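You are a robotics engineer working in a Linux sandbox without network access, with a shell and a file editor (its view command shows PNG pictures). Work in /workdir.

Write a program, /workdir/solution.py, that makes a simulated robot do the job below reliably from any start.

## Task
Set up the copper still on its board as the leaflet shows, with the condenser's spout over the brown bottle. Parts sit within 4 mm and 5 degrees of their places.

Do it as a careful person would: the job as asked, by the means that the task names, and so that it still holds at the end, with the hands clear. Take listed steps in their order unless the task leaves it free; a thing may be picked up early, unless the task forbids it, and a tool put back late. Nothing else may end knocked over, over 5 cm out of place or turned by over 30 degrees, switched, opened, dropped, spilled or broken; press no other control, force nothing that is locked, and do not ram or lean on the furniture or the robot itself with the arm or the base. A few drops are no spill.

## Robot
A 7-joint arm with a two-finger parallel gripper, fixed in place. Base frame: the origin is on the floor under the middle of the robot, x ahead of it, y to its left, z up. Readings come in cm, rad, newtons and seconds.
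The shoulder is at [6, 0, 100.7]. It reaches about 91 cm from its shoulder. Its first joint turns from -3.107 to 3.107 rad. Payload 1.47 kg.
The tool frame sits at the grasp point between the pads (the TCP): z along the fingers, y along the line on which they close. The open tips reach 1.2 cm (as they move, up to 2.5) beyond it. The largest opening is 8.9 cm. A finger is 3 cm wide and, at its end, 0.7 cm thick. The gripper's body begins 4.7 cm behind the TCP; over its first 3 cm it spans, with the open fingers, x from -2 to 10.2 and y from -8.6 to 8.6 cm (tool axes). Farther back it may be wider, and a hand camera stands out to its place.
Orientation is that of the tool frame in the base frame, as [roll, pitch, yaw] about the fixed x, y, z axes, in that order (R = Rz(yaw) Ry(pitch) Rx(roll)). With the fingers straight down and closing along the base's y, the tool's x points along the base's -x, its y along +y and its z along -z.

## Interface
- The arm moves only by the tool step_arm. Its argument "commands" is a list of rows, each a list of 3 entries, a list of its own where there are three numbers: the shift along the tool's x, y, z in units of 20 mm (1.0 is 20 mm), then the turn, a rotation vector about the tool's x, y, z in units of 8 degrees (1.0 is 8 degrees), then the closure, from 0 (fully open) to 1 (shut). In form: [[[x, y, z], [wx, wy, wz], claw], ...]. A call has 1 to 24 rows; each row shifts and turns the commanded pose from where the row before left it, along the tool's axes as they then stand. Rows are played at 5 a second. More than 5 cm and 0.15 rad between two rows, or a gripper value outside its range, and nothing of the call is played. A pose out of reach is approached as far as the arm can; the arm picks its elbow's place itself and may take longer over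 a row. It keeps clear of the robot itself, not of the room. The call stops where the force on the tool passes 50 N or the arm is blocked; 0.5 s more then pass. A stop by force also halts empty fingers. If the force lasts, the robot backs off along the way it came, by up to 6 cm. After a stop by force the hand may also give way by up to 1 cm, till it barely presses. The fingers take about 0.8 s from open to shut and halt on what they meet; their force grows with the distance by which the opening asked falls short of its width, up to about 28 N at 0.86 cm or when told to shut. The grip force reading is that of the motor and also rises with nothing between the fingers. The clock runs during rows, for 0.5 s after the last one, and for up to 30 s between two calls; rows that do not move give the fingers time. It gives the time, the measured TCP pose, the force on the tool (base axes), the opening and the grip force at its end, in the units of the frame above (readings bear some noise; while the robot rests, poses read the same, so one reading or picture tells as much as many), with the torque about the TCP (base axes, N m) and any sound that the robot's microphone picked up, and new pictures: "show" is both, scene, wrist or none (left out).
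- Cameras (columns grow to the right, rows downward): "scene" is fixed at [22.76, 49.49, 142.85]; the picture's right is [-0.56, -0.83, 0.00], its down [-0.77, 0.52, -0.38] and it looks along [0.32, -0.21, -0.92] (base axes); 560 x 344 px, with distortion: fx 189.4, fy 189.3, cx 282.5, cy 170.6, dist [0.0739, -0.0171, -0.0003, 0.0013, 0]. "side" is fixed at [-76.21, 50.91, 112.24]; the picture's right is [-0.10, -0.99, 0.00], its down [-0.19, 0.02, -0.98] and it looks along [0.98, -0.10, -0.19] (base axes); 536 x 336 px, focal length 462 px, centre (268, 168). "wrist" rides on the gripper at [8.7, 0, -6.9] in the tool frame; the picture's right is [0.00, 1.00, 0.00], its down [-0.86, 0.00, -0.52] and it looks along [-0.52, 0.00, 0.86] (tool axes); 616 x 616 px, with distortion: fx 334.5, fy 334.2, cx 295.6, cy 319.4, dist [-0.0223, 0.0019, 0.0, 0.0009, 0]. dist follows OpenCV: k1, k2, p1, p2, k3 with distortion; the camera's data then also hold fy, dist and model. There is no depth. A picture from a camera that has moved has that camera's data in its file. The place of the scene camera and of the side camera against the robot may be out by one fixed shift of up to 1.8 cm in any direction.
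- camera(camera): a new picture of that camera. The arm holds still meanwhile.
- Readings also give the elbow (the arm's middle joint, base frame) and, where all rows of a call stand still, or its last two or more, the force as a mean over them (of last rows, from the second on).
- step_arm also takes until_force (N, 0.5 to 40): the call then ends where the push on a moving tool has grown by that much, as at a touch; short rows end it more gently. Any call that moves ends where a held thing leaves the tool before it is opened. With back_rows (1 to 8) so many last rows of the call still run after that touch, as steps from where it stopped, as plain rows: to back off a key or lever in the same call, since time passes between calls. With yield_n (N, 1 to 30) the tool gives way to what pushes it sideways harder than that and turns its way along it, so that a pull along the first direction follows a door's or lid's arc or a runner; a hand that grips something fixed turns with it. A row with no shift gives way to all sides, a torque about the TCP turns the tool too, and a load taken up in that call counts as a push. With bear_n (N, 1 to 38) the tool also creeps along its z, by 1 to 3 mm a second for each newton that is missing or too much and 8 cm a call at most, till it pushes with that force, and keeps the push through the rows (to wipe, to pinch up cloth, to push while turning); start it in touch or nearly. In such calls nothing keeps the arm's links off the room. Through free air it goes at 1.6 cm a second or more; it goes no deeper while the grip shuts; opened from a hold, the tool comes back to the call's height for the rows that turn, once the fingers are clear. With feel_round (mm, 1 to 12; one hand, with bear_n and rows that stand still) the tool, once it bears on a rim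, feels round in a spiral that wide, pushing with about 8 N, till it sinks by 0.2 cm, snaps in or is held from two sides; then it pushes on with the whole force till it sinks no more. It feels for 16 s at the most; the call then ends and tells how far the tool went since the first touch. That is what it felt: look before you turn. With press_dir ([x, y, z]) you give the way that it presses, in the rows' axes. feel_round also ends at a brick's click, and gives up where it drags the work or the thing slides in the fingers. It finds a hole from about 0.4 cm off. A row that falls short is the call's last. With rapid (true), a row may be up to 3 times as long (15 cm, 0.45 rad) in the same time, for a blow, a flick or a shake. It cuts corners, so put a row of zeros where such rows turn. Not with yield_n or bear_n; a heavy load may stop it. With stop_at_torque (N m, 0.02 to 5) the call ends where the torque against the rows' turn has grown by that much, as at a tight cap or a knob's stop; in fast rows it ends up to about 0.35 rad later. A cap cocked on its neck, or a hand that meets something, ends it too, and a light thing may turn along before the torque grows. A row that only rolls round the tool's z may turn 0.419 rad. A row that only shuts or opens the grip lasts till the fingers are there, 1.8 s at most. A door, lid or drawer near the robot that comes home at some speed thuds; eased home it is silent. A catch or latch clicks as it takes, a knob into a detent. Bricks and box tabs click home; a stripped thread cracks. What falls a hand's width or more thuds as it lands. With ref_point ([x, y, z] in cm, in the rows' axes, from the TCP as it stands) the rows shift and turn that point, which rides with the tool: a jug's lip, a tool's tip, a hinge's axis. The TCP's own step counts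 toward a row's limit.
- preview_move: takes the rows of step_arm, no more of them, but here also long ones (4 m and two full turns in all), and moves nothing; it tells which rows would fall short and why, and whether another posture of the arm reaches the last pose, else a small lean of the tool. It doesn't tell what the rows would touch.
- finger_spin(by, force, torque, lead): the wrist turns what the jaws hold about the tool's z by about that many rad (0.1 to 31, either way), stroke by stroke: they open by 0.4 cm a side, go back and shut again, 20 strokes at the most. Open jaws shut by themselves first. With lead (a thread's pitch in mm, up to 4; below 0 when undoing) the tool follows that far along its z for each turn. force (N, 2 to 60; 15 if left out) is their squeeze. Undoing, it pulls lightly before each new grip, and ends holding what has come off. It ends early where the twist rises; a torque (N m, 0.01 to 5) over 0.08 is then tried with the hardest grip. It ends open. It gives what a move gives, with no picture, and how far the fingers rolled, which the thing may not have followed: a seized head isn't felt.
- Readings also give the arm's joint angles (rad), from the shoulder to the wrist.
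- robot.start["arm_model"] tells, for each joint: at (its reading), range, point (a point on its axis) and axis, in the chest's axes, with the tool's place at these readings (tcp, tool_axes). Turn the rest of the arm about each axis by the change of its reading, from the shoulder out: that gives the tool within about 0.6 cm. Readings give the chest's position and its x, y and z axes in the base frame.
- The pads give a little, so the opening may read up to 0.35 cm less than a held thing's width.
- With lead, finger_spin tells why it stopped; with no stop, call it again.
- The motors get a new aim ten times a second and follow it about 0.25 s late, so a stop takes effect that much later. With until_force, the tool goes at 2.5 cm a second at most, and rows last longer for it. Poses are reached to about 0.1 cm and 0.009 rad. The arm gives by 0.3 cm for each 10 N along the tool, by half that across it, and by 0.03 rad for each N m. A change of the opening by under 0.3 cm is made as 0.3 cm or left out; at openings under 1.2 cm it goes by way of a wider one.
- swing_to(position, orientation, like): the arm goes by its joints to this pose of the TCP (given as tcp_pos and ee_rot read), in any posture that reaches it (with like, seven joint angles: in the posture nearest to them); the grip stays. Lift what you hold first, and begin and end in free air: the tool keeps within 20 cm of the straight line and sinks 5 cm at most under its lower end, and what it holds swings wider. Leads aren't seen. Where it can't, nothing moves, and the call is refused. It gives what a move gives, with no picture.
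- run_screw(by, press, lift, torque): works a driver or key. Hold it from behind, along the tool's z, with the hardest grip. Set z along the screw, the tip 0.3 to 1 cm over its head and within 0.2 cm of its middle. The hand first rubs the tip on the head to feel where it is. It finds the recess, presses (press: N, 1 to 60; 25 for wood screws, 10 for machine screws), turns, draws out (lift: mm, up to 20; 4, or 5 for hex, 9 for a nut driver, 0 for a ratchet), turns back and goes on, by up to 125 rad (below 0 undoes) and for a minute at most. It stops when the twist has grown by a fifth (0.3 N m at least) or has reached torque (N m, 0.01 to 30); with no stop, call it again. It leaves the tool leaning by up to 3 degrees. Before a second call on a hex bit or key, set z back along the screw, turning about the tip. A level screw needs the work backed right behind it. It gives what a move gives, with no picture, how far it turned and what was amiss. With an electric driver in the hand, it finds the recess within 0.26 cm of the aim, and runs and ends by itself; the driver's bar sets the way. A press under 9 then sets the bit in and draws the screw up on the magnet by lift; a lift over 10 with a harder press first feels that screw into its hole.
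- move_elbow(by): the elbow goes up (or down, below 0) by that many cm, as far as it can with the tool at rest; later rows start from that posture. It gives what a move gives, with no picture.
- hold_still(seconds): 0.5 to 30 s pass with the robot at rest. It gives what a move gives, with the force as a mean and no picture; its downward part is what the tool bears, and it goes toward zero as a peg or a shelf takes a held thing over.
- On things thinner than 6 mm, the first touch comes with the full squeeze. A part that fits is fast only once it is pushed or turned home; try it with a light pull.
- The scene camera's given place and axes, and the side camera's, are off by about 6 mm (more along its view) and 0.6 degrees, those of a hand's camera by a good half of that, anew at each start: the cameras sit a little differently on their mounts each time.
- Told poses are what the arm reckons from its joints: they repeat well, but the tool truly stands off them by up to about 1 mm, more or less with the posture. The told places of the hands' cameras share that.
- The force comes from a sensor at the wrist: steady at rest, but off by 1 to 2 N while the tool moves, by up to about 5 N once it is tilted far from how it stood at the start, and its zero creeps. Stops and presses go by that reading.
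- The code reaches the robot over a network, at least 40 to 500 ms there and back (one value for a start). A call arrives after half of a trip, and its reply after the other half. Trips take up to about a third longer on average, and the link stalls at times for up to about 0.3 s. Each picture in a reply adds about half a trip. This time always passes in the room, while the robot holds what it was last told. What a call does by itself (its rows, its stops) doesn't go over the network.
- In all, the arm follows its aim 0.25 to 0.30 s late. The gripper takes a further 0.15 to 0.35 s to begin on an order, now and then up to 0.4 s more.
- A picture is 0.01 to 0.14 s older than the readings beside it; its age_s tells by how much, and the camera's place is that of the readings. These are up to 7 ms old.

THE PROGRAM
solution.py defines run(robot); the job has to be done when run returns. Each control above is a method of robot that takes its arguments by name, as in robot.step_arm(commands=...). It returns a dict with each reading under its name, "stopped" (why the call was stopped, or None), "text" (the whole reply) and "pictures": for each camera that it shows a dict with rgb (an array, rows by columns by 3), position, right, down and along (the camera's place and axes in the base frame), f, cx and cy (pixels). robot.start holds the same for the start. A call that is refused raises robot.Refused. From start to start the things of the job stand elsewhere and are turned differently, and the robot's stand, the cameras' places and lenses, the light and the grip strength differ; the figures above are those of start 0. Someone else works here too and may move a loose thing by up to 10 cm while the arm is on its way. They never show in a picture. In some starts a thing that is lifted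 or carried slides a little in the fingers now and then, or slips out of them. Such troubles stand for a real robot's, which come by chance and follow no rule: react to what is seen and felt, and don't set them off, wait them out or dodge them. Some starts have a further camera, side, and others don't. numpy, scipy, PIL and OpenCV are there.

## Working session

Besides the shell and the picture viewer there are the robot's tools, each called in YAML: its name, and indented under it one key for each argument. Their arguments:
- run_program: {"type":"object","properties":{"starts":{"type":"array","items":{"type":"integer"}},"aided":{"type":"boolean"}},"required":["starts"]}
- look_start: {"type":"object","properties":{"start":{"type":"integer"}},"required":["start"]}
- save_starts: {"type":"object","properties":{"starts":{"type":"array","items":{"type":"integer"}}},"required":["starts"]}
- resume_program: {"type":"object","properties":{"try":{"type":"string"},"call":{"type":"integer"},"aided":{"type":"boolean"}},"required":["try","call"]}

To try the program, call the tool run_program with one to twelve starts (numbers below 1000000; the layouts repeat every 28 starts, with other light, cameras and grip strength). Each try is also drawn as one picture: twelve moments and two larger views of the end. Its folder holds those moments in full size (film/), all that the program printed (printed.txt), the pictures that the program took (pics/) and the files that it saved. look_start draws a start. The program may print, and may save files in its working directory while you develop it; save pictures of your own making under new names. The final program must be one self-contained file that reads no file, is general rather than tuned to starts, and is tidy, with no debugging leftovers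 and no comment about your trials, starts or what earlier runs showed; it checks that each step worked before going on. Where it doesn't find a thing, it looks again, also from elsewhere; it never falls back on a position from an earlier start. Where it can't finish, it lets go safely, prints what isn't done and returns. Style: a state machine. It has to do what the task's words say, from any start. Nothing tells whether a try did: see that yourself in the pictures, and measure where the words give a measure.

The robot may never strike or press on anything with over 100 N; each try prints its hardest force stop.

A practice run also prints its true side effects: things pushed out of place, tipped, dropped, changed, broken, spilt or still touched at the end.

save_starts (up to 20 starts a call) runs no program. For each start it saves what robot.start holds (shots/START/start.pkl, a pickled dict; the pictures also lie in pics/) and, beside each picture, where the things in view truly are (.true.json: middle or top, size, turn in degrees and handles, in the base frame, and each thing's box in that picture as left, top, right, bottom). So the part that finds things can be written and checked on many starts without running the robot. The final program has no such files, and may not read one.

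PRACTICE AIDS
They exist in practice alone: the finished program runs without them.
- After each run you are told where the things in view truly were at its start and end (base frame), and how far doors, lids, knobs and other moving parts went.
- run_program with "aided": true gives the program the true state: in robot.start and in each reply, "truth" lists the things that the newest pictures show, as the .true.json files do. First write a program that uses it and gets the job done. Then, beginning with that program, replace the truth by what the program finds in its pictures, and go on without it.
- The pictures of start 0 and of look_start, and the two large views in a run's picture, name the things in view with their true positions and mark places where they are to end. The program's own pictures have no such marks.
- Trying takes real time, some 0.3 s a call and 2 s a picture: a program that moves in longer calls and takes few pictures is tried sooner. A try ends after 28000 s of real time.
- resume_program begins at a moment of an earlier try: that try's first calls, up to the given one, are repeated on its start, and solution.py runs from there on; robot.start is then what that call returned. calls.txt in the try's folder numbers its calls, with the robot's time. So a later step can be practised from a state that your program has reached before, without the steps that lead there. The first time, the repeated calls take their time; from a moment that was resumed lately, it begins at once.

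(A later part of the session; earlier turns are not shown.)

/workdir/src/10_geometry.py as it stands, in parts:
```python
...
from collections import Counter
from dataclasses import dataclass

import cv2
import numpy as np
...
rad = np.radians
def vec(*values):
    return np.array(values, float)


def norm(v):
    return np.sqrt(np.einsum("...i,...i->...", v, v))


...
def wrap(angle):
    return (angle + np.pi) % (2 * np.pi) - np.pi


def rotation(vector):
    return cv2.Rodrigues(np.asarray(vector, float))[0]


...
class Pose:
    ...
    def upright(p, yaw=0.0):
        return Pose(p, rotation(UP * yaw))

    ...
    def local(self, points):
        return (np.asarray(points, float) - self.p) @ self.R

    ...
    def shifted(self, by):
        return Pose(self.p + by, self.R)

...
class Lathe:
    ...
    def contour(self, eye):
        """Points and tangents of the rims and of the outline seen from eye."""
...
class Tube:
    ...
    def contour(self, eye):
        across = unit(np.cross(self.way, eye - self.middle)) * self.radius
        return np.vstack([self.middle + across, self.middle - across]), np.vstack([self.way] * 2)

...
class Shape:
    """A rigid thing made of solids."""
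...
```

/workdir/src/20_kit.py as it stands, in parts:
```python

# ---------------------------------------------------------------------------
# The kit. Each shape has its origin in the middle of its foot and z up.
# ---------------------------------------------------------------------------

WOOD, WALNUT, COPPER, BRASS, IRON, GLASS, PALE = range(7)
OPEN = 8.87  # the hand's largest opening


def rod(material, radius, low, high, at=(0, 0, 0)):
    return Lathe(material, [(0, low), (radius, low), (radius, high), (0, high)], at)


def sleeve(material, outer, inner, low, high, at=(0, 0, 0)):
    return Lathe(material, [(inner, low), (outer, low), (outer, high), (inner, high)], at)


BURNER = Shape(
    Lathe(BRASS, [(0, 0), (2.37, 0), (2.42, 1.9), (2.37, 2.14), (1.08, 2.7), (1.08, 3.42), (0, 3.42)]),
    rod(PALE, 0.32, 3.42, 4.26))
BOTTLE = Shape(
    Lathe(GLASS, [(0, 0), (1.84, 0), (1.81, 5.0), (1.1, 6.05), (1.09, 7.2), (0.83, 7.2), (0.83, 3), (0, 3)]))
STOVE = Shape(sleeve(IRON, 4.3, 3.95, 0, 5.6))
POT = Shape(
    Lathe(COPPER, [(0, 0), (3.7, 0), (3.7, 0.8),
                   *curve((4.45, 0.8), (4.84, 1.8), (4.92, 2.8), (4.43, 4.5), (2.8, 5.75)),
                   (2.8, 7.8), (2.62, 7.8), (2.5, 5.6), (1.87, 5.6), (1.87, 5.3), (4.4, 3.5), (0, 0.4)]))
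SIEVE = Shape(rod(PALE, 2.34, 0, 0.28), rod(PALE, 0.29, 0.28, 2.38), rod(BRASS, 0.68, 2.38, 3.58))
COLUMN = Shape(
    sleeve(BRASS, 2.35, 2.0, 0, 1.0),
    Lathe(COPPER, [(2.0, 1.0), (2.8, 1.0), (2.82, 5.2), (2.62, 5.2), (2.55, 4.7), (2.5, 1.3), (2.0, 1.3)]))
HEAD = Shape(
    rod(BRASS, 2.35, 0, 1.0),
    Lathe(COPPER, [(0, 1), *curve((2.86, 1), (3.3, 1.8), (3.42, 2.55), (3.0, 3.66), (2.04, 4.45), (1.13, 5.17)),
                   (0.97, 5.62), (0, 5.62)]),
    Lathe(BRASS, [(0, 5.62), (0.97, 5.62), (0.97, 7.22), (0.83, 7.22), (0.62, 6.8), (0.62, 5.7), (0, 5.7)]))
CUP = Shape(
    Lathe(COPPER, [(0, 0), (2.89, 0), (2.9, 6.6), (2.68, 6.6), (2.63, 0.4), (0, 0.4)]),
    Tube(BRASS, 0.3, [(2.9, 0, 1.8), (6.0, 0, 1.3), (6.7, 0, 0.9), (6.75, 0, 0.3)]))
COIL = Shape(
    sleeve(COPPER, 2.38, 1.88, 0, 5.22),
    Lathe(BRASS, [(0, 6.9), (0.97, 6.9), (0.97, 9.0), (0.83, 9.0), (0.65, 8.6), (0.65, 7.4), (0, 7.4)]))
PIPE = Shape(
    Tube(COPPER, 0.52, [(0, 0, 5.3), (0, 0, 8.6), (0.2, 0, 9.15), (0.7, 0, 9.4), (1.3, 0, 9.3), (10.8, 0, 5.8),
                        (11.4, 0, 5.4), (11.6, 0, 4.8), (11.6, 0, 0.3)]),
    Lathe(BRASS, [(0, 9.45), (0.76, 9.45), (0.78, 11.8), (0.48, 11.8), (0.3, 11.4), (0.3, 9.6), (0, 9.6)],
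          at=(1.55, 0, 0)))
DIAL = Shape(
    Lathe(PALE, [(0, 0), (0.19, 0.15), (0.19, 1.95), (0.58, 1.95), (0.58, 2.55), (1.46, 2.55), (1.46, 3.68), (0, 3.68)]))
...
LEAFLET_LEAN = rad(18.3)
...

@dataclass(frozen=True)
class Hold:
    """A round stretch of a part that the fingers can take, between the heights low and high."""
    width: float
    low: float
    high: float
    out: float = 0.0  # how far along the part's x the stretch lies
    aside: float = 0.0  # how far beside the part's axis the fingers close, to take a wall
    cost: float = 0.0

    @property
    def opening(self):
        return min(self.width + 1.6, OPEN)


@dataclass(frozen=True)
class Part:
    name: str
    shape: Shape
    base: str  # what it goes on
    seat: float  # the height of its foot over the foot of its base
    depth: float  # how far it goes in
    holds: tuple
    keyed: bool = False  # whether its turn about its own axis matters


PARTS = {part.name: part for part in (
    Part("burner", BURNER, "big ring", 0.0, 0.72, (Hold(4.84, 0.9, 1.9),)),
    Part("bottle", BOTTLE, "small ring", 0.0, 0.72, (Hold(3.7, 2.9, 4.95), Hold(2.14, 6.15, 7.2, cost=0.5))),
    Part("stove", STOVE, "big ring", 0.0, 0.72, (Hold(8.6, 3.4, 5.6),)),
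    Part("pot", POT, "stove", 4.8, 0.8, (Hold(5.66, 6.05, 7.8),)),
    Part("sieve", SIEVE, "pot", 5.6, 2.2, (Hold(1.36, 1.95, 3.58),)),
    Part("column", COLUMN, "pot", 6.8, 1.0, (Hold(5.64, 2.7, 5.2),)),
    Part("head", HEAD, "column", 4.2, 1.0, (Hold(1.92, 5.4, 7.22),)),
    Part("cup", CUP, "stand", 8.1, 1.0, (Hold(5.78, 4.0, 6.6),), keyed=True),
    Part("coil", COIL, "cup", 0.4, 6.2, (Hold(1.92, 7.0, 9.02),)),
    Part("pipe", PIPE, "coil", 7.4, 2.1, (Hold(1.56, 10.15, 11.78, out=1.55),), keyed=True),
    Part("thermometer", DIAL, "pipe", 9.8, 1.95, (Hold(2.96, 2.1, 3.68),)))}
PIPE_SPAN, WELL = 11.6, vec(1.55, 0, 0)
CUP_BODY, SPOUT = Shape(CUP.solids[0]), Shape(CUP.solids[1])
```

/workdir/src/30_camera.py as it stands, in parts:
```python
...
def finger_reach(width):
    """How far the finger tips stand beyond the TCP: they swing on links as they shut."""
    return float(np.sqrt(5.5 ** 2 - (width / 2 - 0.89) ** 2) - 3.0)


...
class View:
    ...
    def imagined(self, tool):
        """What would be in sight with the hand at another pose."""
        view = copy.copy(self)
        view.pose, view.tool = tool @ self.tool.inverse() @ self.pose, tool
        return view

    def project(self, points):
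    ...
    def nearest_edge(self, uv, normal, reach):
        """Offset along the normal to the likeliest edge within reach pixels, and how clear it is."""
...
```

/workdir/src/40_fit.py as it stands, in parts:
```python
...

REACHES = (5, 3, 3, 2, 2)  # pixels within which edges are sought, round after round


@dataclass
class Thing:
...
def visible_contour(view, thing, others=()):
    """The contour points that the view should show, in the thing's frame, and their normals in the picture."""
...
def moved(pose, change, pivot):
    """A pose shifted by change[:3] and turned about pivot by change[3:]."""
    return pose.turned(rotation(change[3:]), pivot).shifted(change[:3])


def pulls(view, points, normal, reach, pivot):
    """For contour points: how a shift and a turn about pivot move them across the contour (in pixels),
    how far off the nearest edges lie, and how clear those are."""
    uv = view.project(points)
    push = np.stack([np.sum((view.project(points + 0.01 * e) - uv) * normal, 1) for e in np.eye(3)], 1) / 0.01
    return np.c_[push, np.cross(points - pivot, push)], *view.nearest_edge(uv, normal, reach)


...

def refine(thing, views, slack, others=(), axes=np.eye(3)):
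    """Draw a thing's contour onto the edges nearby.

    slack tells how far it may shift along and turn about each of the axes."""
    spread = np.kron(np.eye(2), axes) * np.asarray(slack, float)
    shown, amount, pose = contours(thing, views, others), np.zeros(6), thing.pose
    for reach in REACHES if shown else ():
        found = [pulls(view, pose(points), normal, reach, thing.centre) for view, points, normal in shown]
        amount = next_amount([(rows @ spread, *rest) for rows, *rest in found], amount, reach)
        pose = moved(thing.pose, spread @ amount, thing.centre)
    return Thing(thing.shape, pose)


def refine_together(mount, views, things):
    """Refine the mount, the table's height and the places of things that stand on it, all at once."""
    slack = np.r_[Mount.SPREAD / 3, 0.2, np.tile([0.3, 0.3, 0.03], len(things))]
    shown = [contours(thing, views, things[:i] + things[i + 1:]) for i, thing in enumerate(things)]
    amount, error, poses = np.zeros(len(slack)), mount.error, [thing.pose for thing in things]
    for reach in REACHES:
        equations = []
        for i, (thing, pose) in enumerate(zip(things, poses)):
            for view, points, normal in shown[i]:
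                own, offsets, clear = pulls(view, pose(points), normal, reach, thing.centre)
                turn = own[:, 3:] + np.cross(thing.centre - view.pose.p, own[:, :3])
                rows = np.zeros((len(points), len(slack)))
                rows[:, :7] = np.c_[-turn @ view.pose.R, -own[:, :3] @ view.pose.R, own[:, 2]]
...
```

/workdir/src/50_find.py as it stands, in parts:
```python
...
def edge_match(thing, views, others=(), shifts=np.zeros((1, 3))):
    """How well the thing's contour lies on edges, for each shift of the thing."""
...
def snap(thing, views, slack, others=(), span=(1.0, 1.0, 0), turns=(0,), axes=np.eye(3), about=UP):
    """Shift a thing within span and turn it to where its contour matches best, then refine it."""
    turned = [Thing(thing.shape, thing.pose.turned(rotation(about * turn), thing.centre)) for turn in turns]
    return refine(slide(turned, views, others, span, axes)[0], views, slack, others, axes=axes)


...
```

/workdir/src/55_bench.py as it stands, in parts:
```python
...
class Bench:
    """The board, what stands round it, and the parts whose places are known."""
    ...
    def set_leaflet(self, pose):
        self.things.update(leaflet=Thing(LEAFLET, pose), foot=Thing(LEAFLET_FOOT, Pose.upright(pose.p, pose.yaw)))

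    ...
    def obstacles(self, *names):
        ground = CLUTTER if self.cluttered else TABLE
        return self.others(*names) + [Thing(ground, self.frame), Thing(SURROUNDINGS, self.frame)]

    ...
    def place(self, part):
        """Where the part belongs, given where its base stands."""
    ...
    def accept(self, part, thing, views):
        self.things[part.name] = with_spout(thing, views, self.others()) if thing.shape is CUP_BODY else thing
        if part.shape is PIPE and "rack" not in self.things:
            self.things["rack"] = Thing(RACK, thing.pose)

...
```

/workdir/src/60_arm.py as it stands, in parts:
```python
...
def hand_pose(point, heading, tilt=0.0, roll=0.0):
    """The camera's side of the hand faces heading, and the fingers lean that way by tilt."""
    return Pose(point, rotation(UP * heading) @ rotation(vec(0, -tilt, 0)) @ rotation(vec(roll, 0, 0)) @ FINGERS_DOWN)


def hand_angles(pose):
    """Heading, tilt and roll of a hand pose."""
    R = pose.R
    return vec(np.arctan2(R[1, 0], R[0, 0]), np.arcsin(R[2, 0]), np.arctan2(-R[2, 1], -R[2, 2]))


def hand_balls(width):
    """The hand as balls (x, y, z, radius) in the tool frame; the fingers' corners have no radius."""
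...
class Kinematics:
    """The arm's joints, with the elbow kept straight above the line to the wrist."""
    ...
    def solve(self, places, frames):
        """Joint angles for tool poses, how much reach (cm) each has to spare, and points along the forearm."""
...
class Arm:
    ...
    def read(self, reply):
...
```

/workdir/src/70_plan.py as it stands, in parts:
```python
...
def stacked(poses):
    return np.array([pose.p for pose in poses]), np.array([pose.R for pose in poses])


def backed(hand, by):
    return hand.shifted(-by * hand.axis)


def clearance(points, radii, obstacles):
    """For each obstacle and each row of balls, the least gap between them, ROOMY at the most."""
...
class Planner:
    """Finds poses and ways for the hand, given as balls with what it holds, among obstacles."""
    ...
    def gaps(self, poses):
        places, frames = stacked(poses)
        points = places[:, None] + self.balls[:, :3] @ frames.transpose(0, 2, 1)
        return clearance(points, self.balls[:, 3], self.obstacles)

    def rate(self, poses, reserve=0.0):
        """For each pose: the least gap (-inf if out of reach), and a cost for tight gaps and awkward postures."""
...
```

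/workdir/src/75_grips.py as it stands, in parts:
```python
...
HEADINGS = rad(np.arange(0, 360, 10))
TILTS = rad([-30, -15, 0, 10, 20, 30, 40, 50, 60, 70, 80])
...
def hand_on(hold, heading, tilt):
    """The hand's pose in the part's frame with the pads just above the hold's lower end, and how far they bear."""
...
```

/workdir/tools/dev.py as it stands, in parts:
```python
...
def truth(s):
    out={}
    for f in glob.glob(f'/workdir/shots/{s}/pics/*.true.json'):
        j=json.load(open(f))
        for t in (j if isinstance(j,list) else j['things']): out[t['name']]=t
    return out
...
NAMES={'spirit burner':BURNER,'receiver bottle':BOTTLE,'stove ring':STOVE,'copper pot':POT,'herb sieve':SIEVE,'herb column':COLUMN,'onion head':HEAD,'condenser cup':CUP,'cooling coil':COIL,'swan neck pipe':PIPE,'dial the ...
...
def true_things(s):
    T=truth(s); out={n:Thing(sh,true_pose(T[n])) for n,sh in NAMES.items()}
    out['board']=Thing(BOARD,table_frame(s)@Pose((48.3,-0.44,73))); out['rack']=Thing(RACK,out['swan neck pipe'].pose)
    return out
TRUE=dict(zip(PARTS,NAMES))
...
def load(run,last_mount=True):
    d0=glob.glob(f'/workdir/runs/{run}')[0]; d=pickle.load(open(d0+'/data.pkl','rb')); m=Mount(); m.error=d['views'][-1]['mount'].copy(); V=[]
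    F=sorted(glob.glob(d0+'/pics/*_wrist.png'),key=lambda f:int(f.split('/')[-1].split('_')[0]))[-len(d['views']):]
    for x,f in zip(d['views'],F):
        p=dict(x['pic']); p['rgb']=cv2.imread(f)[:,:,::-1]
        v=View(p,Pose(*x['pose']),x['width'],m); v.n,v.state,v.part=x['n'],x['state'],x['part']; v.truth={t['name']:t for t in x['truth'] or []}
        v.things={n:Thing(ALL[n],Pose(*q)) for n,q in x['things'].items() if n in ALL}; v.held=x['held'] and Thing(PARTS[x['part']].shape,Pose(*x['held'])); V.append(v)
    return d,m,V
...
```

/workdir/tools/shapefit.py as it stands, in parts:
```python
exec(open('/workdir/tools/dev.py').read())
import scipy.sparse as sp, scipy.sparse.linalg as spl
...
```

```bash
cd /workdir; python - <<'E'
p='src/40_fit.py'; s=open(p).read()
s=s[:s.index('REACHES =')]+s[s.index('@dataclass'):s.index('def pulls(')]+'''def refine(thing, views, slack, others=(), axes=np.eye(3)):
    """Draw a thing's contour onto the edges nearby.

    slack tells how far it may shift along and turn about each of the axes."""
    spread = np.kron(np.eye(2), axes) * np.asarray(slack, float)
    contours = [(view, *visible_contour(view, thing, others)) for view in views]
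    contours = [contour for contour in contours if len(contour[1]) >= 8]
    amount, pose = np.zeros(6), thing.pose
    for reach in (5, 3, 3, 2, 2) if contours else ():
        equations = []
        for view, points, normal in contours:
            placed = pose(points)
            uv = view.project(placed)
            push = np.stack([np.sum((view.project(placed + 0.01 * e) - uv) * normal, 1) for e in np.eye(3)], 1) / 0.01
            equations.append((np.c_[push, np.cross(placed - thing.centre, push)] @ spread,
                              *view.nearest_edge(uv, normal, reach)))
        rows, offsets, clear = (np.concatenate(column) for column in zip(*equations))
        step = np.zeros(6)
        for _ in range(4):
            trust = 0.3 * clear ** 2 / (1 + ((offsets - rows @ step) / (0.35 * reach)) ** 2)
            step = np.linalg.solve(rows.T @ (rows * trust[:, None]) + np.eye(6), rows.T @ (trust * offsets) - amount)
        amount += step
        pose = moved(thing.pose, spread @ amount, thing.centre)
    return Thing(thing.shape, pose)
'''
open(p,'w').write(s)
E
cat > /tmp/h1.py <<'E'
exec(open('/workdir/tools/dev.py').read())
runs=[r.split('/')[-1] for r in sorted(glob.glob('/workdir/runs/01[34]*'))]
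res={}
def fit(held,vs):
    riding=[v.imagined(Pose()) for v in vs]
    f=snap(held,riding,(0.3,0.05,0.3,0.003,0.01,0.003),span=(1.0,0,1.0)); return f,edge_match(f,riding)[0]
for r in runs:
    d,m,V=load(r); groups={}
    for v in V:
        if v.state=='carry' and v.held: groups.setdefault((v.part,v.held.pose.p.tobytes()),[]).append(v)
    for (p,_),vs in groups.items():
        sh=PARTS[p].shape; c0=vec({'cup':2.05,'pipe':5.8}.get(p,0),0,sh.height/2); E=[]
        for v in vs:
            t=v.truth.get(TRUE[p]); E.append((np.array(t['centre'])-(v.tool@v.held.pose)(c0))@v.tool.R if t else np.full(3,np.nan))
        F=[fit(v.held,[v]) for v in vs[:3]]; D=[f.pose(c0)-vs[0].held.pose(c0) for f,_ in F]
        if len(vs)>=3:
            f,s=fit(vs[0].held,vs[1:3]); res.setdefault(p,[]).append((r,vs[0].n,E[0],E[2],D,f.pose(c0)-vs[0].held.pose(c0),s,[x[1] for x in F]))
for p,L in res.items():
    print(p)
    for r,n,e0,e2,D,d,s,S in L:
        slid=e2-e0
        if max(norm(slid),norm(d),norm(D[0]),norm(D[1]),norm(D[2]))>0.2: print('  ',r[9:],n,'slid',slid[::2],'each',*[x[::2] for x in D],'both',d,np.array(S))
    ok=np.array([x[5] for x in L if norm(x[3]-x[2])<.2]); print('   mean',ok.mean(0),'sd',ok.std(0))
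E
python /tmp/h1.py 2>/dev/null
```

```text
burner
   11 38 slid [0.08 0.06] each [ 0.07 -0.1 ] [ 0.14 -0.2 ] [ 0.08 -0.11] both [ 0.05  0.02 -0.12] [0.25 0.28 0.31]
   5 33 slid [ 0.03 -0.02] each [ 0.05 -0.2 ] [ 0.06 -0.21] [ 0.03 -0.15] both [ 0.02  0.07 -0.15] [0.33 0.26 0.29]
   6 32 slid [-0.    0.07] each [ 0.02 -0.04] [-0.34  0.11] [-0.02 -0.02] both [-0.08  0.09 -0.04] [0.28 0.26 0.31]
   8 53 slid [-0.07  0.01] each [ 0.73 -0.87] [-1.    0.22] [ 0.61 -0.97] both [0.38 0.   0.88] [0.09 0.08 0.07]
   mean [0.06 0.03 0.03] sd [0.12 0.05 0.3 ]
bottle
   11 58 slid [-0.04  0.02] each [-0.    0.02] [-0.68  0.37] [ 0.05 -0.04] both [-0.   -0.09 -0.01] [0.26 0.17 0.29]
   mean [-0.05 -0.01 -0.02] sd [0.06 0.04 0.05]
stove
   6 73 slid [-0.19  0.45] each [-0.02  0.  ] [-0.04  0.02] [-0.13  0.46] both [-0.03  0.09  0.01] [0.44 0.4  0.37]
   mean [-0.01  0.04 -0.  ] sd [0.03 0.03 0.03]
pot
   6 118 slid [-0.1   0.53] each [ 0.   -0.04] [-0.1   0.44] [-0.09  0.43] both [-0.12  0.08  0.46] [0.33 0.31 0.33]
   mean [-0.    0.01 -0.02] sd [0.04 0.05 0.05]
sieve
   4 117 slid [0.01 0.06] each [-0.16  0.14] [-0.1   0.08] [-0.16  0.2 ] both [-0.13  0.04  0.14] [0.29 0.35 0.29]
   10 112 slid [-0.01 -0.04] each [-0.02  0.02] [-0.13  0.1 ] [-0.28  0.21] both [-0.15 -0.01  0.07] [0.32 0.34 0.34]
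   5 114 slid [ 0.02 -0.02] each [-0.19  0.09] [-0.04 -0.13] [-0.1  -0.03] both [-0.1   0.03 -0.04] [0.36 0.28 0.36]
   6 138 slid [-0.03 -0.  ] each [-0.08  0.04] [-0.12  0.07] [-0.18  0.13] both [-0.18  0.04  0.14] [0.29 0.38 0.4 ]
   7 129 slid [ 0.07 -0.04] each [ 0.21 -0.27] [ 0.02 -0.13] [ 0.1  -0.21] both [ 0.08 -0.06 -0.2 ] [0.33 0.37 0.38]
   8 159 slid [0.06 0.01] each [ 0.03 -0.08] [ 0.08 -0.22] [ 0.09 -0.16] both [ 0.11 -0.01 -0.21] [0.37 0.36 0.39]
   9 125 slid [ 0.02 -0.02] each [-0.13  0.08] [-0.16  0.09] [-0.16  0.13] both [-0.17  0.02  0.12] [0.33 0.4  0.36]
   mean [-0.06  0.    0.02] sd [0.11 0.03 0.13]
column
   10 134 slid [0.02 0.05] each [0.28 0.75] [0.35 0.77] [0.34 0.74] both [0.35 0.05 0.75] [0.42 0.37 0.38]
   mean [0.04 0.04 0.09] sd [0.14 0.06 0.27]
head
   10 154 slid [ 0.12 -0.06] each [ 0.04 -0.04] [ 0.19 -0.18] [ 0.05 -0.03] both [ 0.11  0.01 -0.1 ] [0.29 0.27 0.25]
   mean [ 0.    0.02 -0.03] sd [0.06 0.05 0.06]
cup
   6 199 slid [0.44 0.38] each [ 0.03 -0.06] [0.03 0.29] [0.08 0.28] both [0.02 0.08 0.3 ] [0.31 0.33 0.36]
   mean [-0.03  0.02 -0.01] sd [0.04 0.02 0.05]
coil
   11 200 slid [0.   0.01] each [ 0.02 -0.04] [ 0.15 -0.18] [ 0.05 -0.09] both [ 0.1   0.   -0.13] [0.26 0.29 0.26]
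   5 195 slid [-0.01 -0.12] each [0.01 0.01] [ 0.01 -0.06] [ 0.21 -0.35] both [-0.01  0.03 -0.03] [0.29 0.34 0.32]
   mean [ 0.04  0.02 -0.09] sd [0.04 0.03 0.05]
pipe
   6 242 slid [-0.01 -0.04] each [-0.19  0.07] [-0.15  0.07] [-0.13  0.07] both [-0.15  0.06  0.08] [0.3  0.34 0.28]
   7 232 slid [-0.08 -0.09] each [-0.1   0.19] [-0.08  0.13] [-0.03  0.07] both [-0.06 -0.02  0.1 ] [0.31 0.31 0.25]
   mean [-0.12  0.01  0.09] sd [0.03 0.03 0.02]
thermometer
   5 238 slid [-0.02 -0.04] each [ 0.32 -0.33] [ 0.24 -0.19] [ 0.07 -0.04] both [ 0.16  0.02 -0.13] [0.27 0.3  0.28]
   6 263 slid [-0.16 -0.1 ] each [-0.12  0.15] [-0.12  0.12] [-0.77  0.48] both [-0.98  0.01  0.72] [0.26 0.26 0.3 ]
   7 253 slid [0.04 0.04] each [ 0.14 -0.17] [ 0.03 -0.11] [ 0.12 -0.07] both [ 0.1   0.01 -0.05] [0.32 0.33 0.32]
   mean [-0.12  0.01  0.06] sd [0.39 0.01 0.3 ]
```

```bash
cd /workdir; cat > /tmp/t4.py <<'E'
exec(open('/workdir/tools/dev.py').read())
def bench_for(s,name):
    st=pickle.load(open(f'/workdir/shots/{s}/start.pkl','rb')); kin=Kinematics(st); T=true_things(s); b=Bench(T['board'].pose); b.cluttered=False
    b.set_leaflet(b.frame@Pose((6.3,-10.5,0),rotation(vec(0,LEAFLET_LEAN,0))))
    for n,p in zip(NAMES,PARTS): b.accept(PARTS[p],T[n],[])
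    for p in PARTS.values():
        if p.name==name: break
        b.things[p.name]=Thing(p.shape,b.place(p))
    return kin,b
if __name__=='__main__':
  for s,name in [(0,'column'),(27,'column'),(10,'column'),(23,'column'),(5,'burner'),(25,'head')]:
    kin,b=bench_for(s,name); p=PARTS[name]
    pose=b.things[name].pose; ob=b.obstacles(name); names=[n for n in b.things if n!=name]+['table','surr']
    for hold in [p.holds[0]]+([Hold(0.8,3.4,5.2,aside=a) for a in(-2.42,2.42)] if name=='column' else []):
        O=list(itertools.product(HEADINGS,TILTS[:-1])); hands=[Pose(pose.p,b.frame.R)@hand_on(hold,*o)[0] for o in O]
        G=np.minimum.reduce([Planner(kin,hand_balls(hold.opening),ob).gaps([backed(h,l) for h in hands]) for l in (0,3,6)])
        S=Planner(kin,hand_balls(hold.opening),[Thing(p.shape,pose)]).gaps(hands)[0]
        j,sp,fa=kin.solve(*stacked(hands)); F=clearance(fa,np.array(6.),ob); G2=np.minimum(G,F)
        g=np.where((sp>0.5)&(S>0.03),G2.min(0),-99)
        print(s,name,hold.aside,b.frame.local(pose.p)[:2].round(1),'robot',b.frame.local(kin.shoulder).round(),'reach',(sp>0.5).sum(),'free',(G.min(0)>.1).sum(),'self ok',(S>.03).sum())
        for i in np.argsort(-g)[:2]: print('     ',np.degrees(O[i]).round(),'%.1f spare %.1f'%(g[i],sp[i]),*['%s %.1f %.1f'%(names[k],G[k,i],F[k,i]) for k in np.argsort(G2[:,i])[:3]])
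E
python /tmp/t4.py
```

```text
0 column 0.0 [18.2 20.3] robot [-64.   1.  28.] reach 8 free 14 self ok 360
      [ 0. 50.] 0.2 spare 0.6 surr 0.2 3.0 pot 3.0 1.0 sieve 3.0 1.2
      [350.  50.] 0.2 spare 1.1 surr 0.2 3.0 leaflet 2.9 3.0 table 2.9 3.0
0 column -2.42 [18.2 20.3] robot [-64.   1.  28.] reach 9 free 13 self ok 288
      [40. 50.] -0.2 spare 2.1 surr -0.2 3.0 pot 0.1 3.0 leaflet 0.2 3.0
      [30. 50.] -0.2 spare 1.1 surr -0.2 3.0 leaflet 1.6 3.0 pot 1.8 3.0
0 column 2.42 [18.2 20.3] robot [-64.   1.  28.] reach 9 free 19 self ok 288
      [330.  50.] -0.2 spare 0.5 surr -0.2 3.0 plank 3.0 3.0 stand 3.0 3.0
      [340.  50.] -0.3 spare 1.7 surr -0.3 3.0 plank 3.0 3.0 stand 3.0 3.0
27 column 0.0 [17.8 16.4] robot [-47.  -5.  28.] reach 161 free 1 self ok 360
      [150. -30.] -0.2 spare 9.1 surr -0.2 3.0 leaflet 0.7 3.0 stand 3.0 3.0
      [160. -30.] -0.3 spare 6.5 leaflet -0.3 3.0 surr 0.3 3.0 head 1.8 3.0
27 column -2.42 [17.8 16.4] robot [-47.  -5.  28.] reach 161 free 3 self ok 288
      [140. -30.] 0.6 spare 10.5 surr 0.6 3.0 leaflet 0.7 3.0 head 2.8 3.0
      [150. -30.] 0.0 spare 8.5 leaflet 0.0 3.0 surr 1.1 3.0 head 2.3 3.0
27 column 2.42 [17.8 16.4] robot [-47.  -5.  28.] reach 159 free 6 self ok 288
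      [180. -30.] 0.5 spare 2.4 surr 0.5 3.0 head 1.3 3.0 leaflet 2.1 3.0
      [320.  50.] 0.1 spare 2.7 surr 0.1 3.0 head 0.9 3.0 leaflet 1.5 3.0
10 column 0.0 [16.4 22.3] robot [-49. -14.  28.] reach 73 free 20 self ok 360
      [170. -30.] 1.8 spare 5.3 head 1.8 3.0 surr 1.8 3.0 stand 3.0 3.0
      [190. -30.] 1.8 spare 4.3 head 1.8 3.0 surr 1.8 3.0 leaflet 2.6 3.0
10 column -2.42 [16.4 22.3] robot [-49. -14.  28.] reach 76 free 20 self ok 288
      [150. -30.] 2.1 spare 4.4 surr 2.1 3.0 plank 3.0 3.0 stand 3.0 3.0
      [140. -30.] 2.0 spare 2.6 surr 2.0 3.0 plank 3.0 3.0 stand 3.0 3.0
10 column 2.42 [16.4 22.3] robot [-49. -14.  28.] reach 76 free 29 self ok 288
      [220. -30.] 2.0 spare 2.6 surr 2.0 3.0 pot 2.1 3.0 head 2.5 3.0
      [200. -30.] 2.0 spare 3.3 surr 2.0 3.0 head 2.0 3.0 stand 3.0 3.0
23 column 0.0 [16.  16.3] robot [-54. -14.  28.] reach 55 free 10 self ok 360
      [320.  60.] 1.4 spare 1.0 surr 1.4 3.0 head 1.5 3.0 leaflet 2.9 3.0
      [330.  60.] 1.1 spare 0.6 head 1.1 3.0 leaflet 1.6 3.0 surr 1.9 3.0
23 column -2.42 [16.  16.3] robot [-54. -14.  28.] reach 59 free 16 self ok 288
      [350.  50.] 0.5 spare 0.8 surr 0.5 3.0 plank 3.0 3.0 stand 3.0 3.0
      [140. -30.] 0.2 spare 2.2 leaflet 0.2 3.0 surr 2.3 3.0 stand 3.0 3.0
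23 column 2.42 [16.  16.3] robot [-54. -14.  28.] reach 56 free 18 self ok 288
      [180. -30.] 1.8 spare 4.7 surr 1.8 3.0 leaflet 2.0 3.0 stand 3.0 3.0
      [320.  50.] 1.6 spare 3.3 surr 1.6 3.0 leaflet 1.7 3.0 stand 3.0 3.0
5 burner 0.0 [16.6 20. ] robot [-59.   1.  28.] reach 41 free 5 self ok 360
      [160. -30.] 0.6 spare 2.9 stove 0.6 3.0 column 0.7 3.0 table 1.2 3.0
      [170. -30.] 0.6 spare 3.9 column 0.6 3.0 table 1.2 3.0 head 1.2 3.0
25 head 0.0 [13.1 28. ] robot [-64.   1.  28.] reach 24 free 57 self ok 360
      [180. -30.] 3.0 spare 1.0 surr 3.0 3.0 plank 3.0 3.0 stand 3.0 3.0
      [210. -30.] 3.0 spare 1.0 surr 3.0 3.0 plank 3.0 3.0 stand 3.0 3.0
```

```bash
cd /workdir; python tools/brief.py 014_start8 24 | cut -c1-230; sed -n 1,22p runs/014_start8/log.txt | cut -c1-200; python - <<'E'
import pickle
st=pickle.load(open('/workdir/shots/8/start.pkl','rb')); print(st.keys()); print(st['text'][:600])
E
```

```text
== 014_start8 30
    #35 step_arm until None [36.49 30.91 81.05] F [ 0.  -0.5  1. ] T [-0.02  0.01 -0.01] w 3.81 foot 4.82 | stopped in row 8: the held thing left the tool 
35 burner carry>dropped 
35 burner dropped>look_again 
43 burner look_again>identify 
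57 burner align>seat refit burner err [0.26 0.13 0.76] tilt 14 yaw -62 | big ring 
   stove touches ['2.03', '2.01', '2.04', '2.03', '2.03', '2.03', '2.02', '2.03', '2.01']
118 stove seat>carry off [-0.11 -0.06  2.69]
123 stove align>seat refit stove err [ 0.01 -0.06 -0.01] tilt 0 yaw 84 | big ring 
    #181 step_arm until None [41.04 47.49 85.69] F [-0.3  0.  -0.1] T [-0.02 -0.04  0.02] w 4.53 foot 7.41 | stopped in row 4: the held thing left the tool 
181 column carry>dropped 
181 column dropped>look_again 
190 column look_again>identify 
    #196 step_arm until 4.0 [41.14 44.2  85.25] F [-0.2  0.6  1.5] T [-0.09  0.02 -0.01] w 7.29  | stopped in row 2: touch 
198 column grasp>look_again w 7.32
207 column look_again>identify 
    #210 step_arm until None [44.2  41.44 88.19] F [-0.9 -0.6  0.9] T [ 0.03 -0.08 -0.03] w 7.29  | stopped in row 9: the force on the tool passed its limit at 50 N (the readings are from after the st
210 column approach>choose column err [-0.06  0.   -0.06] tilt 0 yaw 73 at [12.21 15.14  0.  ]
    #213 step_arm until None [40.48 41.14 88.07] F [-0.7 -0.8  6.3] T [-0.25  0.22  0.  ] w 7.44  | stopped in row 8: the force on the tool passed its limit at 68 N (the readings are from after the st
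213 column approach>choose column err [-0.06  0.   -0.06] tilt 0 yaw 73 at [12.21 15.14  0.  ]
    #216 step_arm until None [37.96 40.9  85.49] F [-0.7  3.3  5.6] T [-0.36  0.11 -0.05] w 7.68  | stopped in row 9: the force on the tool passed its limit at 62 N (the readings are from after the st
216 column approach>choose column err [-0.06  0.   -0.06] tilt 0 yaw 73 at [12.21 15.14  0.  ]
    #219 step_arm until None [36.37 40.71 79.07] F [ 0.   1.3 -0.8] T [-0.15  0.05  0.03] w 8.64  | stopped in row 9: the force on the tool passed its limit at 63 N (the readings are from after the st
219 column approach>choose column err [-0.06  0.   -0.06] tilt 0 yaw 73 at [12.21 15.14  0.  ]
    #222 step_arm until None [34.46 39.56 78.84] F [0.6 1.  2.3] T [-0.12 -0.02  0.06] w 7.29  | stopped in row 8: the force on the tool passed its limit at 70 N (the readings are from after the stop)
   7     8s find_board cpu  2.2 -> survey 
  22    33s survey    cpu  4.8 -> identify 
  22    33s identify  cpu 11.5 -> choose missing [] fallen []
  22    33s choose    cpu  0.5 -> approach burner cost 2.0 hand [85.  0. -0.]
  26    55s approach  cpu  0.7 -> grasp burner err [ 0.03 -0.03 -0.06] tilt 0 yaw -60 at [-12.28  12.56   0.  ]
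  30    63s grasp     cpu  0.0 -> lift w 4.80
  31    64s lift      cpu  0.0 -> carry 
    #35 step_arm until None [36.49 30.91 81.05] F [ 0.  -0.5  1. ] T [-0.02  0.01 -0.01] w 3.81 foot 4.82 | stopped in row 8: the held thing left the tool 
  35    70s carry     cpu  0.5 -> dropped 
  35    70s dropped   cpu  0.0 -> look_again 
  43    84s look_again cpu  0.9 -> identify 
  43    84s identify  cpu  1.1 -> choose missing [] fallen []
  43    84s choose    cpu  0.4 -> approach burner cost 3.2 hand [45. 10. -0.]
  47    91s approach  cpu  0.8 -> grasp burner err [-0.08 -0.09  0.24] tilt 14 yaw -62 at [-4.9   5.53  1.6 ]
  51    98s grasp     cpu  0.0 -> lift w 4.80
  52    99s lift      cpu  0.0 -> carry 
  57   104s carry     cpu  0.5 -> align 
  57   104s align     cpu  0.5 -> seat refit burner err [0.26 0.13 0.76] tilt 14 yaw -62 | big ring 
    #60 step_arm until 7.0 [39.89 35.6  77.78] F [-0.4 -0.4 -0.3] T [0.01 0.03 0.  ] w 4.8 foot 1.78 | stopped in row 13: touch 
  60   111s seat      cpu  0.2 -> release off [-0.12  0.01  0.18]
  62   114s release   cpu  0.0 -> check 
  63   114s check     cpu  0.2 -> choose burner err [-0.1  -0.05 -0.06] tilt 0 yaw -61 at [-0.    7.35  1.6 ]
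dict_keys(['stopped', 'text', 'time_s', 'tcp_pos', 'ee_rot', 'wrist_force', 'torque', 'grip_width', 'grip_force', 'joint angles', 'elbow', 'chest position', 'chest axes', 'pictures', 'arm_model'])
time_s: 0.0
tcp_pos: [40.66, -1.02, 108.24]
ee_rot: [3.141, 0.0, 3.14]
wrist_force: [0.0, 0.0, 0.0]
torque: [0.0, 0.0, 0.0]
grip_width: 8.88
grip_force: 0.1
joint angles: [1.354, -0.909, -0.843, 2.084, -0.639, 1.726, -2.506]
elbow: [5.31, -21.29, 121.52]
chest position: [-0.01, -0.02, 100.69]
chest axes: [[1.0, -0.0002, 0.0], [0.0002, 1.0, 0.0], [0.0, 0.0, 1.0]]
```

```bash
cd /workdir; python - <<'E'
p='src/20_kit.py'; s=open(p).read()
a=s.index('@dataclass(frozen=True)\nclass Hold')
s=s[:a]+'''@dataclass(frozen=True)
class Hold:
    """A round stretch of a part that the fingers can take, between the heights low and high."""
    width: float
    low: float
    high: float
    out: float = 0.0  # how far along the part's x the stretch lies

    @property
    def opening(self):
        return min(self.width + 1.6, OPEN)


@dataclass(frozen=True)
class Part:
    name: str
    shape: Shape
    base: str  # what it goes on
    seat: float  # the height of its foot over the foot of its base
    depth: float  # how far it goes in
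    holds: tuple  # the best first
    keyed: bool = False  # whether its turn about its own axis matters


# In the leaflet's order.
PARTS = {part.name: part for part in (
    Part("burner", BURNER, "big ring", 0.0, 0.75, (Hold(4.84, 0.92, 2.0),)),
    Part("bottle", BOTTLE, "small ring", 0.0, 0.75, (Hold(3.7, 2.3, 5.0), Hold(3.7, 3.4, 5.0), Hold(2.16, 6.0, 7.2))),
    Part("stove", STOVE, "big ring", 0.0, 0.75, (Hold(8.6, 2.6, 5.6), Hold(8.6, 3.8, 5.6))),
    Part("pot", POT, "stove", 4.8, 0.8, (Hold(5.64, 5.95, 7.8),)),
    Part("sieve", SIEVE, "pot", 5.6, 2.2, (Hold(1.36, 1.95, 3.58), Hold(1.36, 2.45, 3.58))),
    Part("column", COLUMN, "pot", 6.8, 1.0, (Hold(5.64, 1.9, 5.2), Hold(5.64, 3.2, 5.2))),
    Part("head", HEAD, "column", 4.2, 1.0, (Hold(1.92, 5.4, 7.22),)),
    Part("cup", CUP, "stand", 8.1, 1.0, (Hold(5.78, 3.0, 6.6), Hold(5.78, 4.5, 6.6)), keyed=True),
    Part("coil", COIL, "cup", 0.4, 6.2, (Hold(1.92, 6.8, 9.0), Hold(1.92, 7.5, 9.0))),
    Part("pipe", PIPE, "coil", 7.4, 2.1, (Hold(1.56, 10.15, 11.8, out=1.55),), keyed=True),
    Part("thermometer", DIAL, "pipe", 9.8, 1.95, (Hold(2.94, 2.1, 3.68), Hold(2.94, 2.6, 3.68))))}
PIPE_SPAN, WELL = 11.6, vec(1.55, 0, 0)
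CUP_BODY, SPOUT = Shape(CUP.solids[0]), Shape(CUP.solids[1])
'''
open(p,'w').write(s)

p='src/70_plan.py'; s=open(p).read()
s=s.replace('''def backed(hand, by):
    return hand.shifted(-by * hand.axis)
''','''def backed(hand, by, slant=0.0):
    """The hand drawn back along its fingers, or at a slant to them in the plane of the pads."""
    return hand.shifted(-by * hand.R @ vec(np.sin(slant), 0, np.cos(slant)))
''')
open(p,'w').write(s)

open('src/75_grips.py','w').write('''

# ---------------------------------------------------------------------------
# Choosing a grip
# ---------------------------------------------------------------------------

HEADINGS = rad(np.arange(0, 360, 10))
USUAL_TILTS = rad([0, 10, 20, 30])
ALL_TILTS = rad([-45, -38, -30, -15, 0, 10, 20, 30, 40, 50, 55, 60, 70, 80])
SLANTS = rad([0, -25, 25])
STANDOFF = 6.0
EASY, HARD = 2.5, 7.0  # costs


@dataclass
class Grip:
    hold: Hold
    heading: float  # heading and tilt are in the part's frame
    tilt: float
    cost: float = 0.0

    def entry(self):
        """Where the part's axis comes between the pads, in the tool frame, and at which height on the part."""
        tip = finger_reach(self.hold.width)
        x, short = -1.4 * np.clip(self.tilt / rad(45), -1, 1), np.clip(abs(self.tilt) / rad(35) - 1.3, 0, 0.9)
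        height = self.hold.low + (1.5 - abs(x)) * abs(np.sin(self.tilt)) + short * np.cos(self.tilt)
        return vec(x, 0, tip - short), height

    @cached_property
    def hand(self):
        """The hand's pose in the part's frame."""
        point, height = self.entry()
        return hand_pose((self.hold.out, 0, height), self.heading, self.tilt) @ Pose(-point)


@dataclass
class Handling:
    """A way to move a part: by which grip, and to which pose."""
    grip: Grip
    goal: Pose
    cost: float


def descents(kin, hands, hold, thing, obstacles):
    """For hand poses at a thing: what it costs to come in and work the fingers (inf if it can't be done),
    and at which slant to come in."""
    def add(costs, width, back, slant, least):
        able = np.flatnonzero(np.isfinite(costs))
        poses, balls = [backed(hands[i], back, slant) for i in able], hand_balls(width)
        if poses:
            gaps, cost = Planner(kin, balls, obstacles).rate(poses, 0.5)
            free = width == hold.width or Planner(kin, balls, [thing]).gaps(poses)[0] > 0.05
            costs[able] += np.where((gaps >= least) & free, cost / 3, np.inf)
        return costs

    there = add(add(np.zeros(len(hands)), hold.opening, 0, 0, 0.1), hold.width, 0, 0, 0.05)
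    ways = []
    for slant in SLANTS:
        costs = np.where(ways[0] < there + 0.2, np.inf, there + 0.2) if ways else there.copy()
        ways.append(add(add(costs, hold.opening, STANDOFF / 2, slant, 0.2), hold.opening, STANDOFF, slant, 0.4))
    return np.min(ways, 0), SLANTS[np.argmin(ways, 0)]


def grips(kin, part, pose, obstacles, holds, tilts):
    """The ways to take a part at that pose."""
    found = []
    for rank, hold in enumerate(holds):
        options = []
        for grip in (Grip(hold, *angles) for angles in itertools.product(HEADINGS, tilts)):
            _, tilt, roll = hand_angles(pose @ grip.hand)
            if abs(roll) < rad(20) and abs(tilt) < rad(76):
                grip.cost = (0.6 * rank + np.mean((vec(tilt, grip.tilt) / rad(45) - 0.35) ** 2) + (roll / rad(12)) ** 2
                             + max(1.2 - hold.high + grip.entry()[1], 0) + 4 * (hold.out > 0) * np.cos(grip.heading) ** 2)
                options.append(grip)
        costs = descents(kin, [pose @ grip.hand for grip in options], hold, Thing(part.shape, pose), obstacles)[0]
        for grip, cost in zip(options, costs):
            grip.cost += cost
        found += [grip for grip in options if np.isfinite(grip.cost)]
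    return found


def handlings(kin, part, pose, place, obstacles):
    """The ways to take a part at pose and to stand it at place, the best first."""
    for holds, tilts in ((part.holds[:1], USUAL_TILTS), (part.holds, ALL_TILTS)):
        taken, found = grips(kin, part, pose, obstacles, holds, tilts), []
        for hold, tilt in {(grip.hold, grip.tilt) for grip in taken}:
            hands = [place @ Grip(hold, heading, tilt).hand for heading in HEADINGS]
            costs = descents(kin, hands, hold, Thing(part.shape, place), obstacles)[0]
            for grip in [grip for grip in taken if (grip.hold, grip.tilt) == (hold, tilt)]:
                total = costs + 0.1 * np.abs(wrap(place.yaw + HEADINGS - hand_angles(pose @ grip.hand)[0]))
                end = np.argmin(np.abs(HEADINGS - grip.heading) if part.keyed else total)
                if np.isfinite(total[end]):
                    goal = place @ Pose.upright((0, 0, 0), HEADINGS[end] - grip.heading)
                    found.append(Handling(grip, goal, grip.cost + total[end]))
        found.sort(key=lambda handling: handling.cost)
        if found and found[0].cost < EASY:
            break
    return found


def laden_balls(width, held):
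    """The hand's balls, and points on the thing that it holds (given in the tool frame)."""
    skin = held.pose(held.shape.skin)
    skin = skin[np.unique(np.round(skin / 1.2), axis=0, return_index=True)[1]]
    return np.vstack([hand_balls(width), np.c_[skin, np.zeros(len(skin))]])
''')
p='src/10_geometry.py'; s=open(p).read()
s=s.replace("from dataclasses import dataclass\n","from dataclasses import dataclass\nfrom functools import cached_property\n")
open(p,'w').write(s)
E
cat > /tmp/t3.py <<'E'
exec(open('/workdir/tools/dev.py').read())
for s in range(int(sys.argv[1]),28,2):
    st=pickle.load(open(f'/workdir/shots/{s}/start.pkl','rb')); kin=Kinematics(st); T=true_things(s); b=Bench(T['board'].pose); b.cluttered=False
    b.set_leaflet(b.frame@Pose((6.3,-10.5,0),rotation(vec(0,LEAFLET_LEAN,0))))
    for n,p in zip(NAMES,PARTS): b.accept(PARTS[p],T[n],[])
    out=[]; t=time.time()
    for p in PARTS.values():
        H=handlings(kin,p,b.things[p.name].pose,b.place(p),b.obstacles(p.name))
        if H:
            h=H[0]
            if h.cost>2.5: out.append('%s %.1f/%d/h%d'%(p.name[:3],h.cost,round(np.degrees(h.grip.tilt)),p.holds.index(h.grip.hold)))
        else: out.append(p.name.upper()+'(%d)'%len(grips(kin,p,b.things[p.name].pose,b.obstacles(p.name),p.holds,ALL_TILTS)))
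        b.things[p.name]=Thing(p.shape,b.place(p))
    print('%2d'%s,*out,'%.0fs'%(time.time()-t),flush=True)
E
export OMP_NUM_THREADS=1; (python /tmp/t3.py 0 > /tmp/o0 2>&1 & python /tmp/t3.py 1 > /tmp/o1 2>&1; wait); sort -n /tmp/o0 /tmp/o1
```

```text
 0 col 6.4/-45/h0 7s
 1 THERMOMETER(0) 7s
 2 sie 3.4/0/h1 hea 2.7/-30/h0 7s
 3 col 2.9/-15/h0 the 3.9/10/h1 9s
 4 bur 2.7/-15/h0 6s
 5 bur 6.2/-30/h0 hea 3.2/-30/h0 6s
 6 5s
 7 8s
 8 5s
 9 5s
10 bur 2.6/-15/h0 col 2.8/-30/h0 7s
11 hea 2.7/-30/h0 7s
12 5s
13 bur 2.7/-15/h0 the 2.8/-15/h0 8s
14 5s
15 bur 2.8/-15/h0 7s
16 sie 4.2/0/h1 the 2.8/20/h0 8s
17 5s
18 5s
19 hea 2.7/-30/h0 7s
20 the 8.0/10/h1 6s
21 bot 4.0/-30/h0 6s
22 bur 3.4/0/h0 6s
23 bur 2.7/-15/h0 col 4.3/-38/h0 7s
24 the 2.9/10/h1 8s
25 bur 2.9/-15/h0 hea 4.4/-38/h0 6s
26 sto 2.8/-30/h0 6s
27 bur 2.8/10/h0 sie 3.7/0/h1 col 7.3/-38/h1 7s
```

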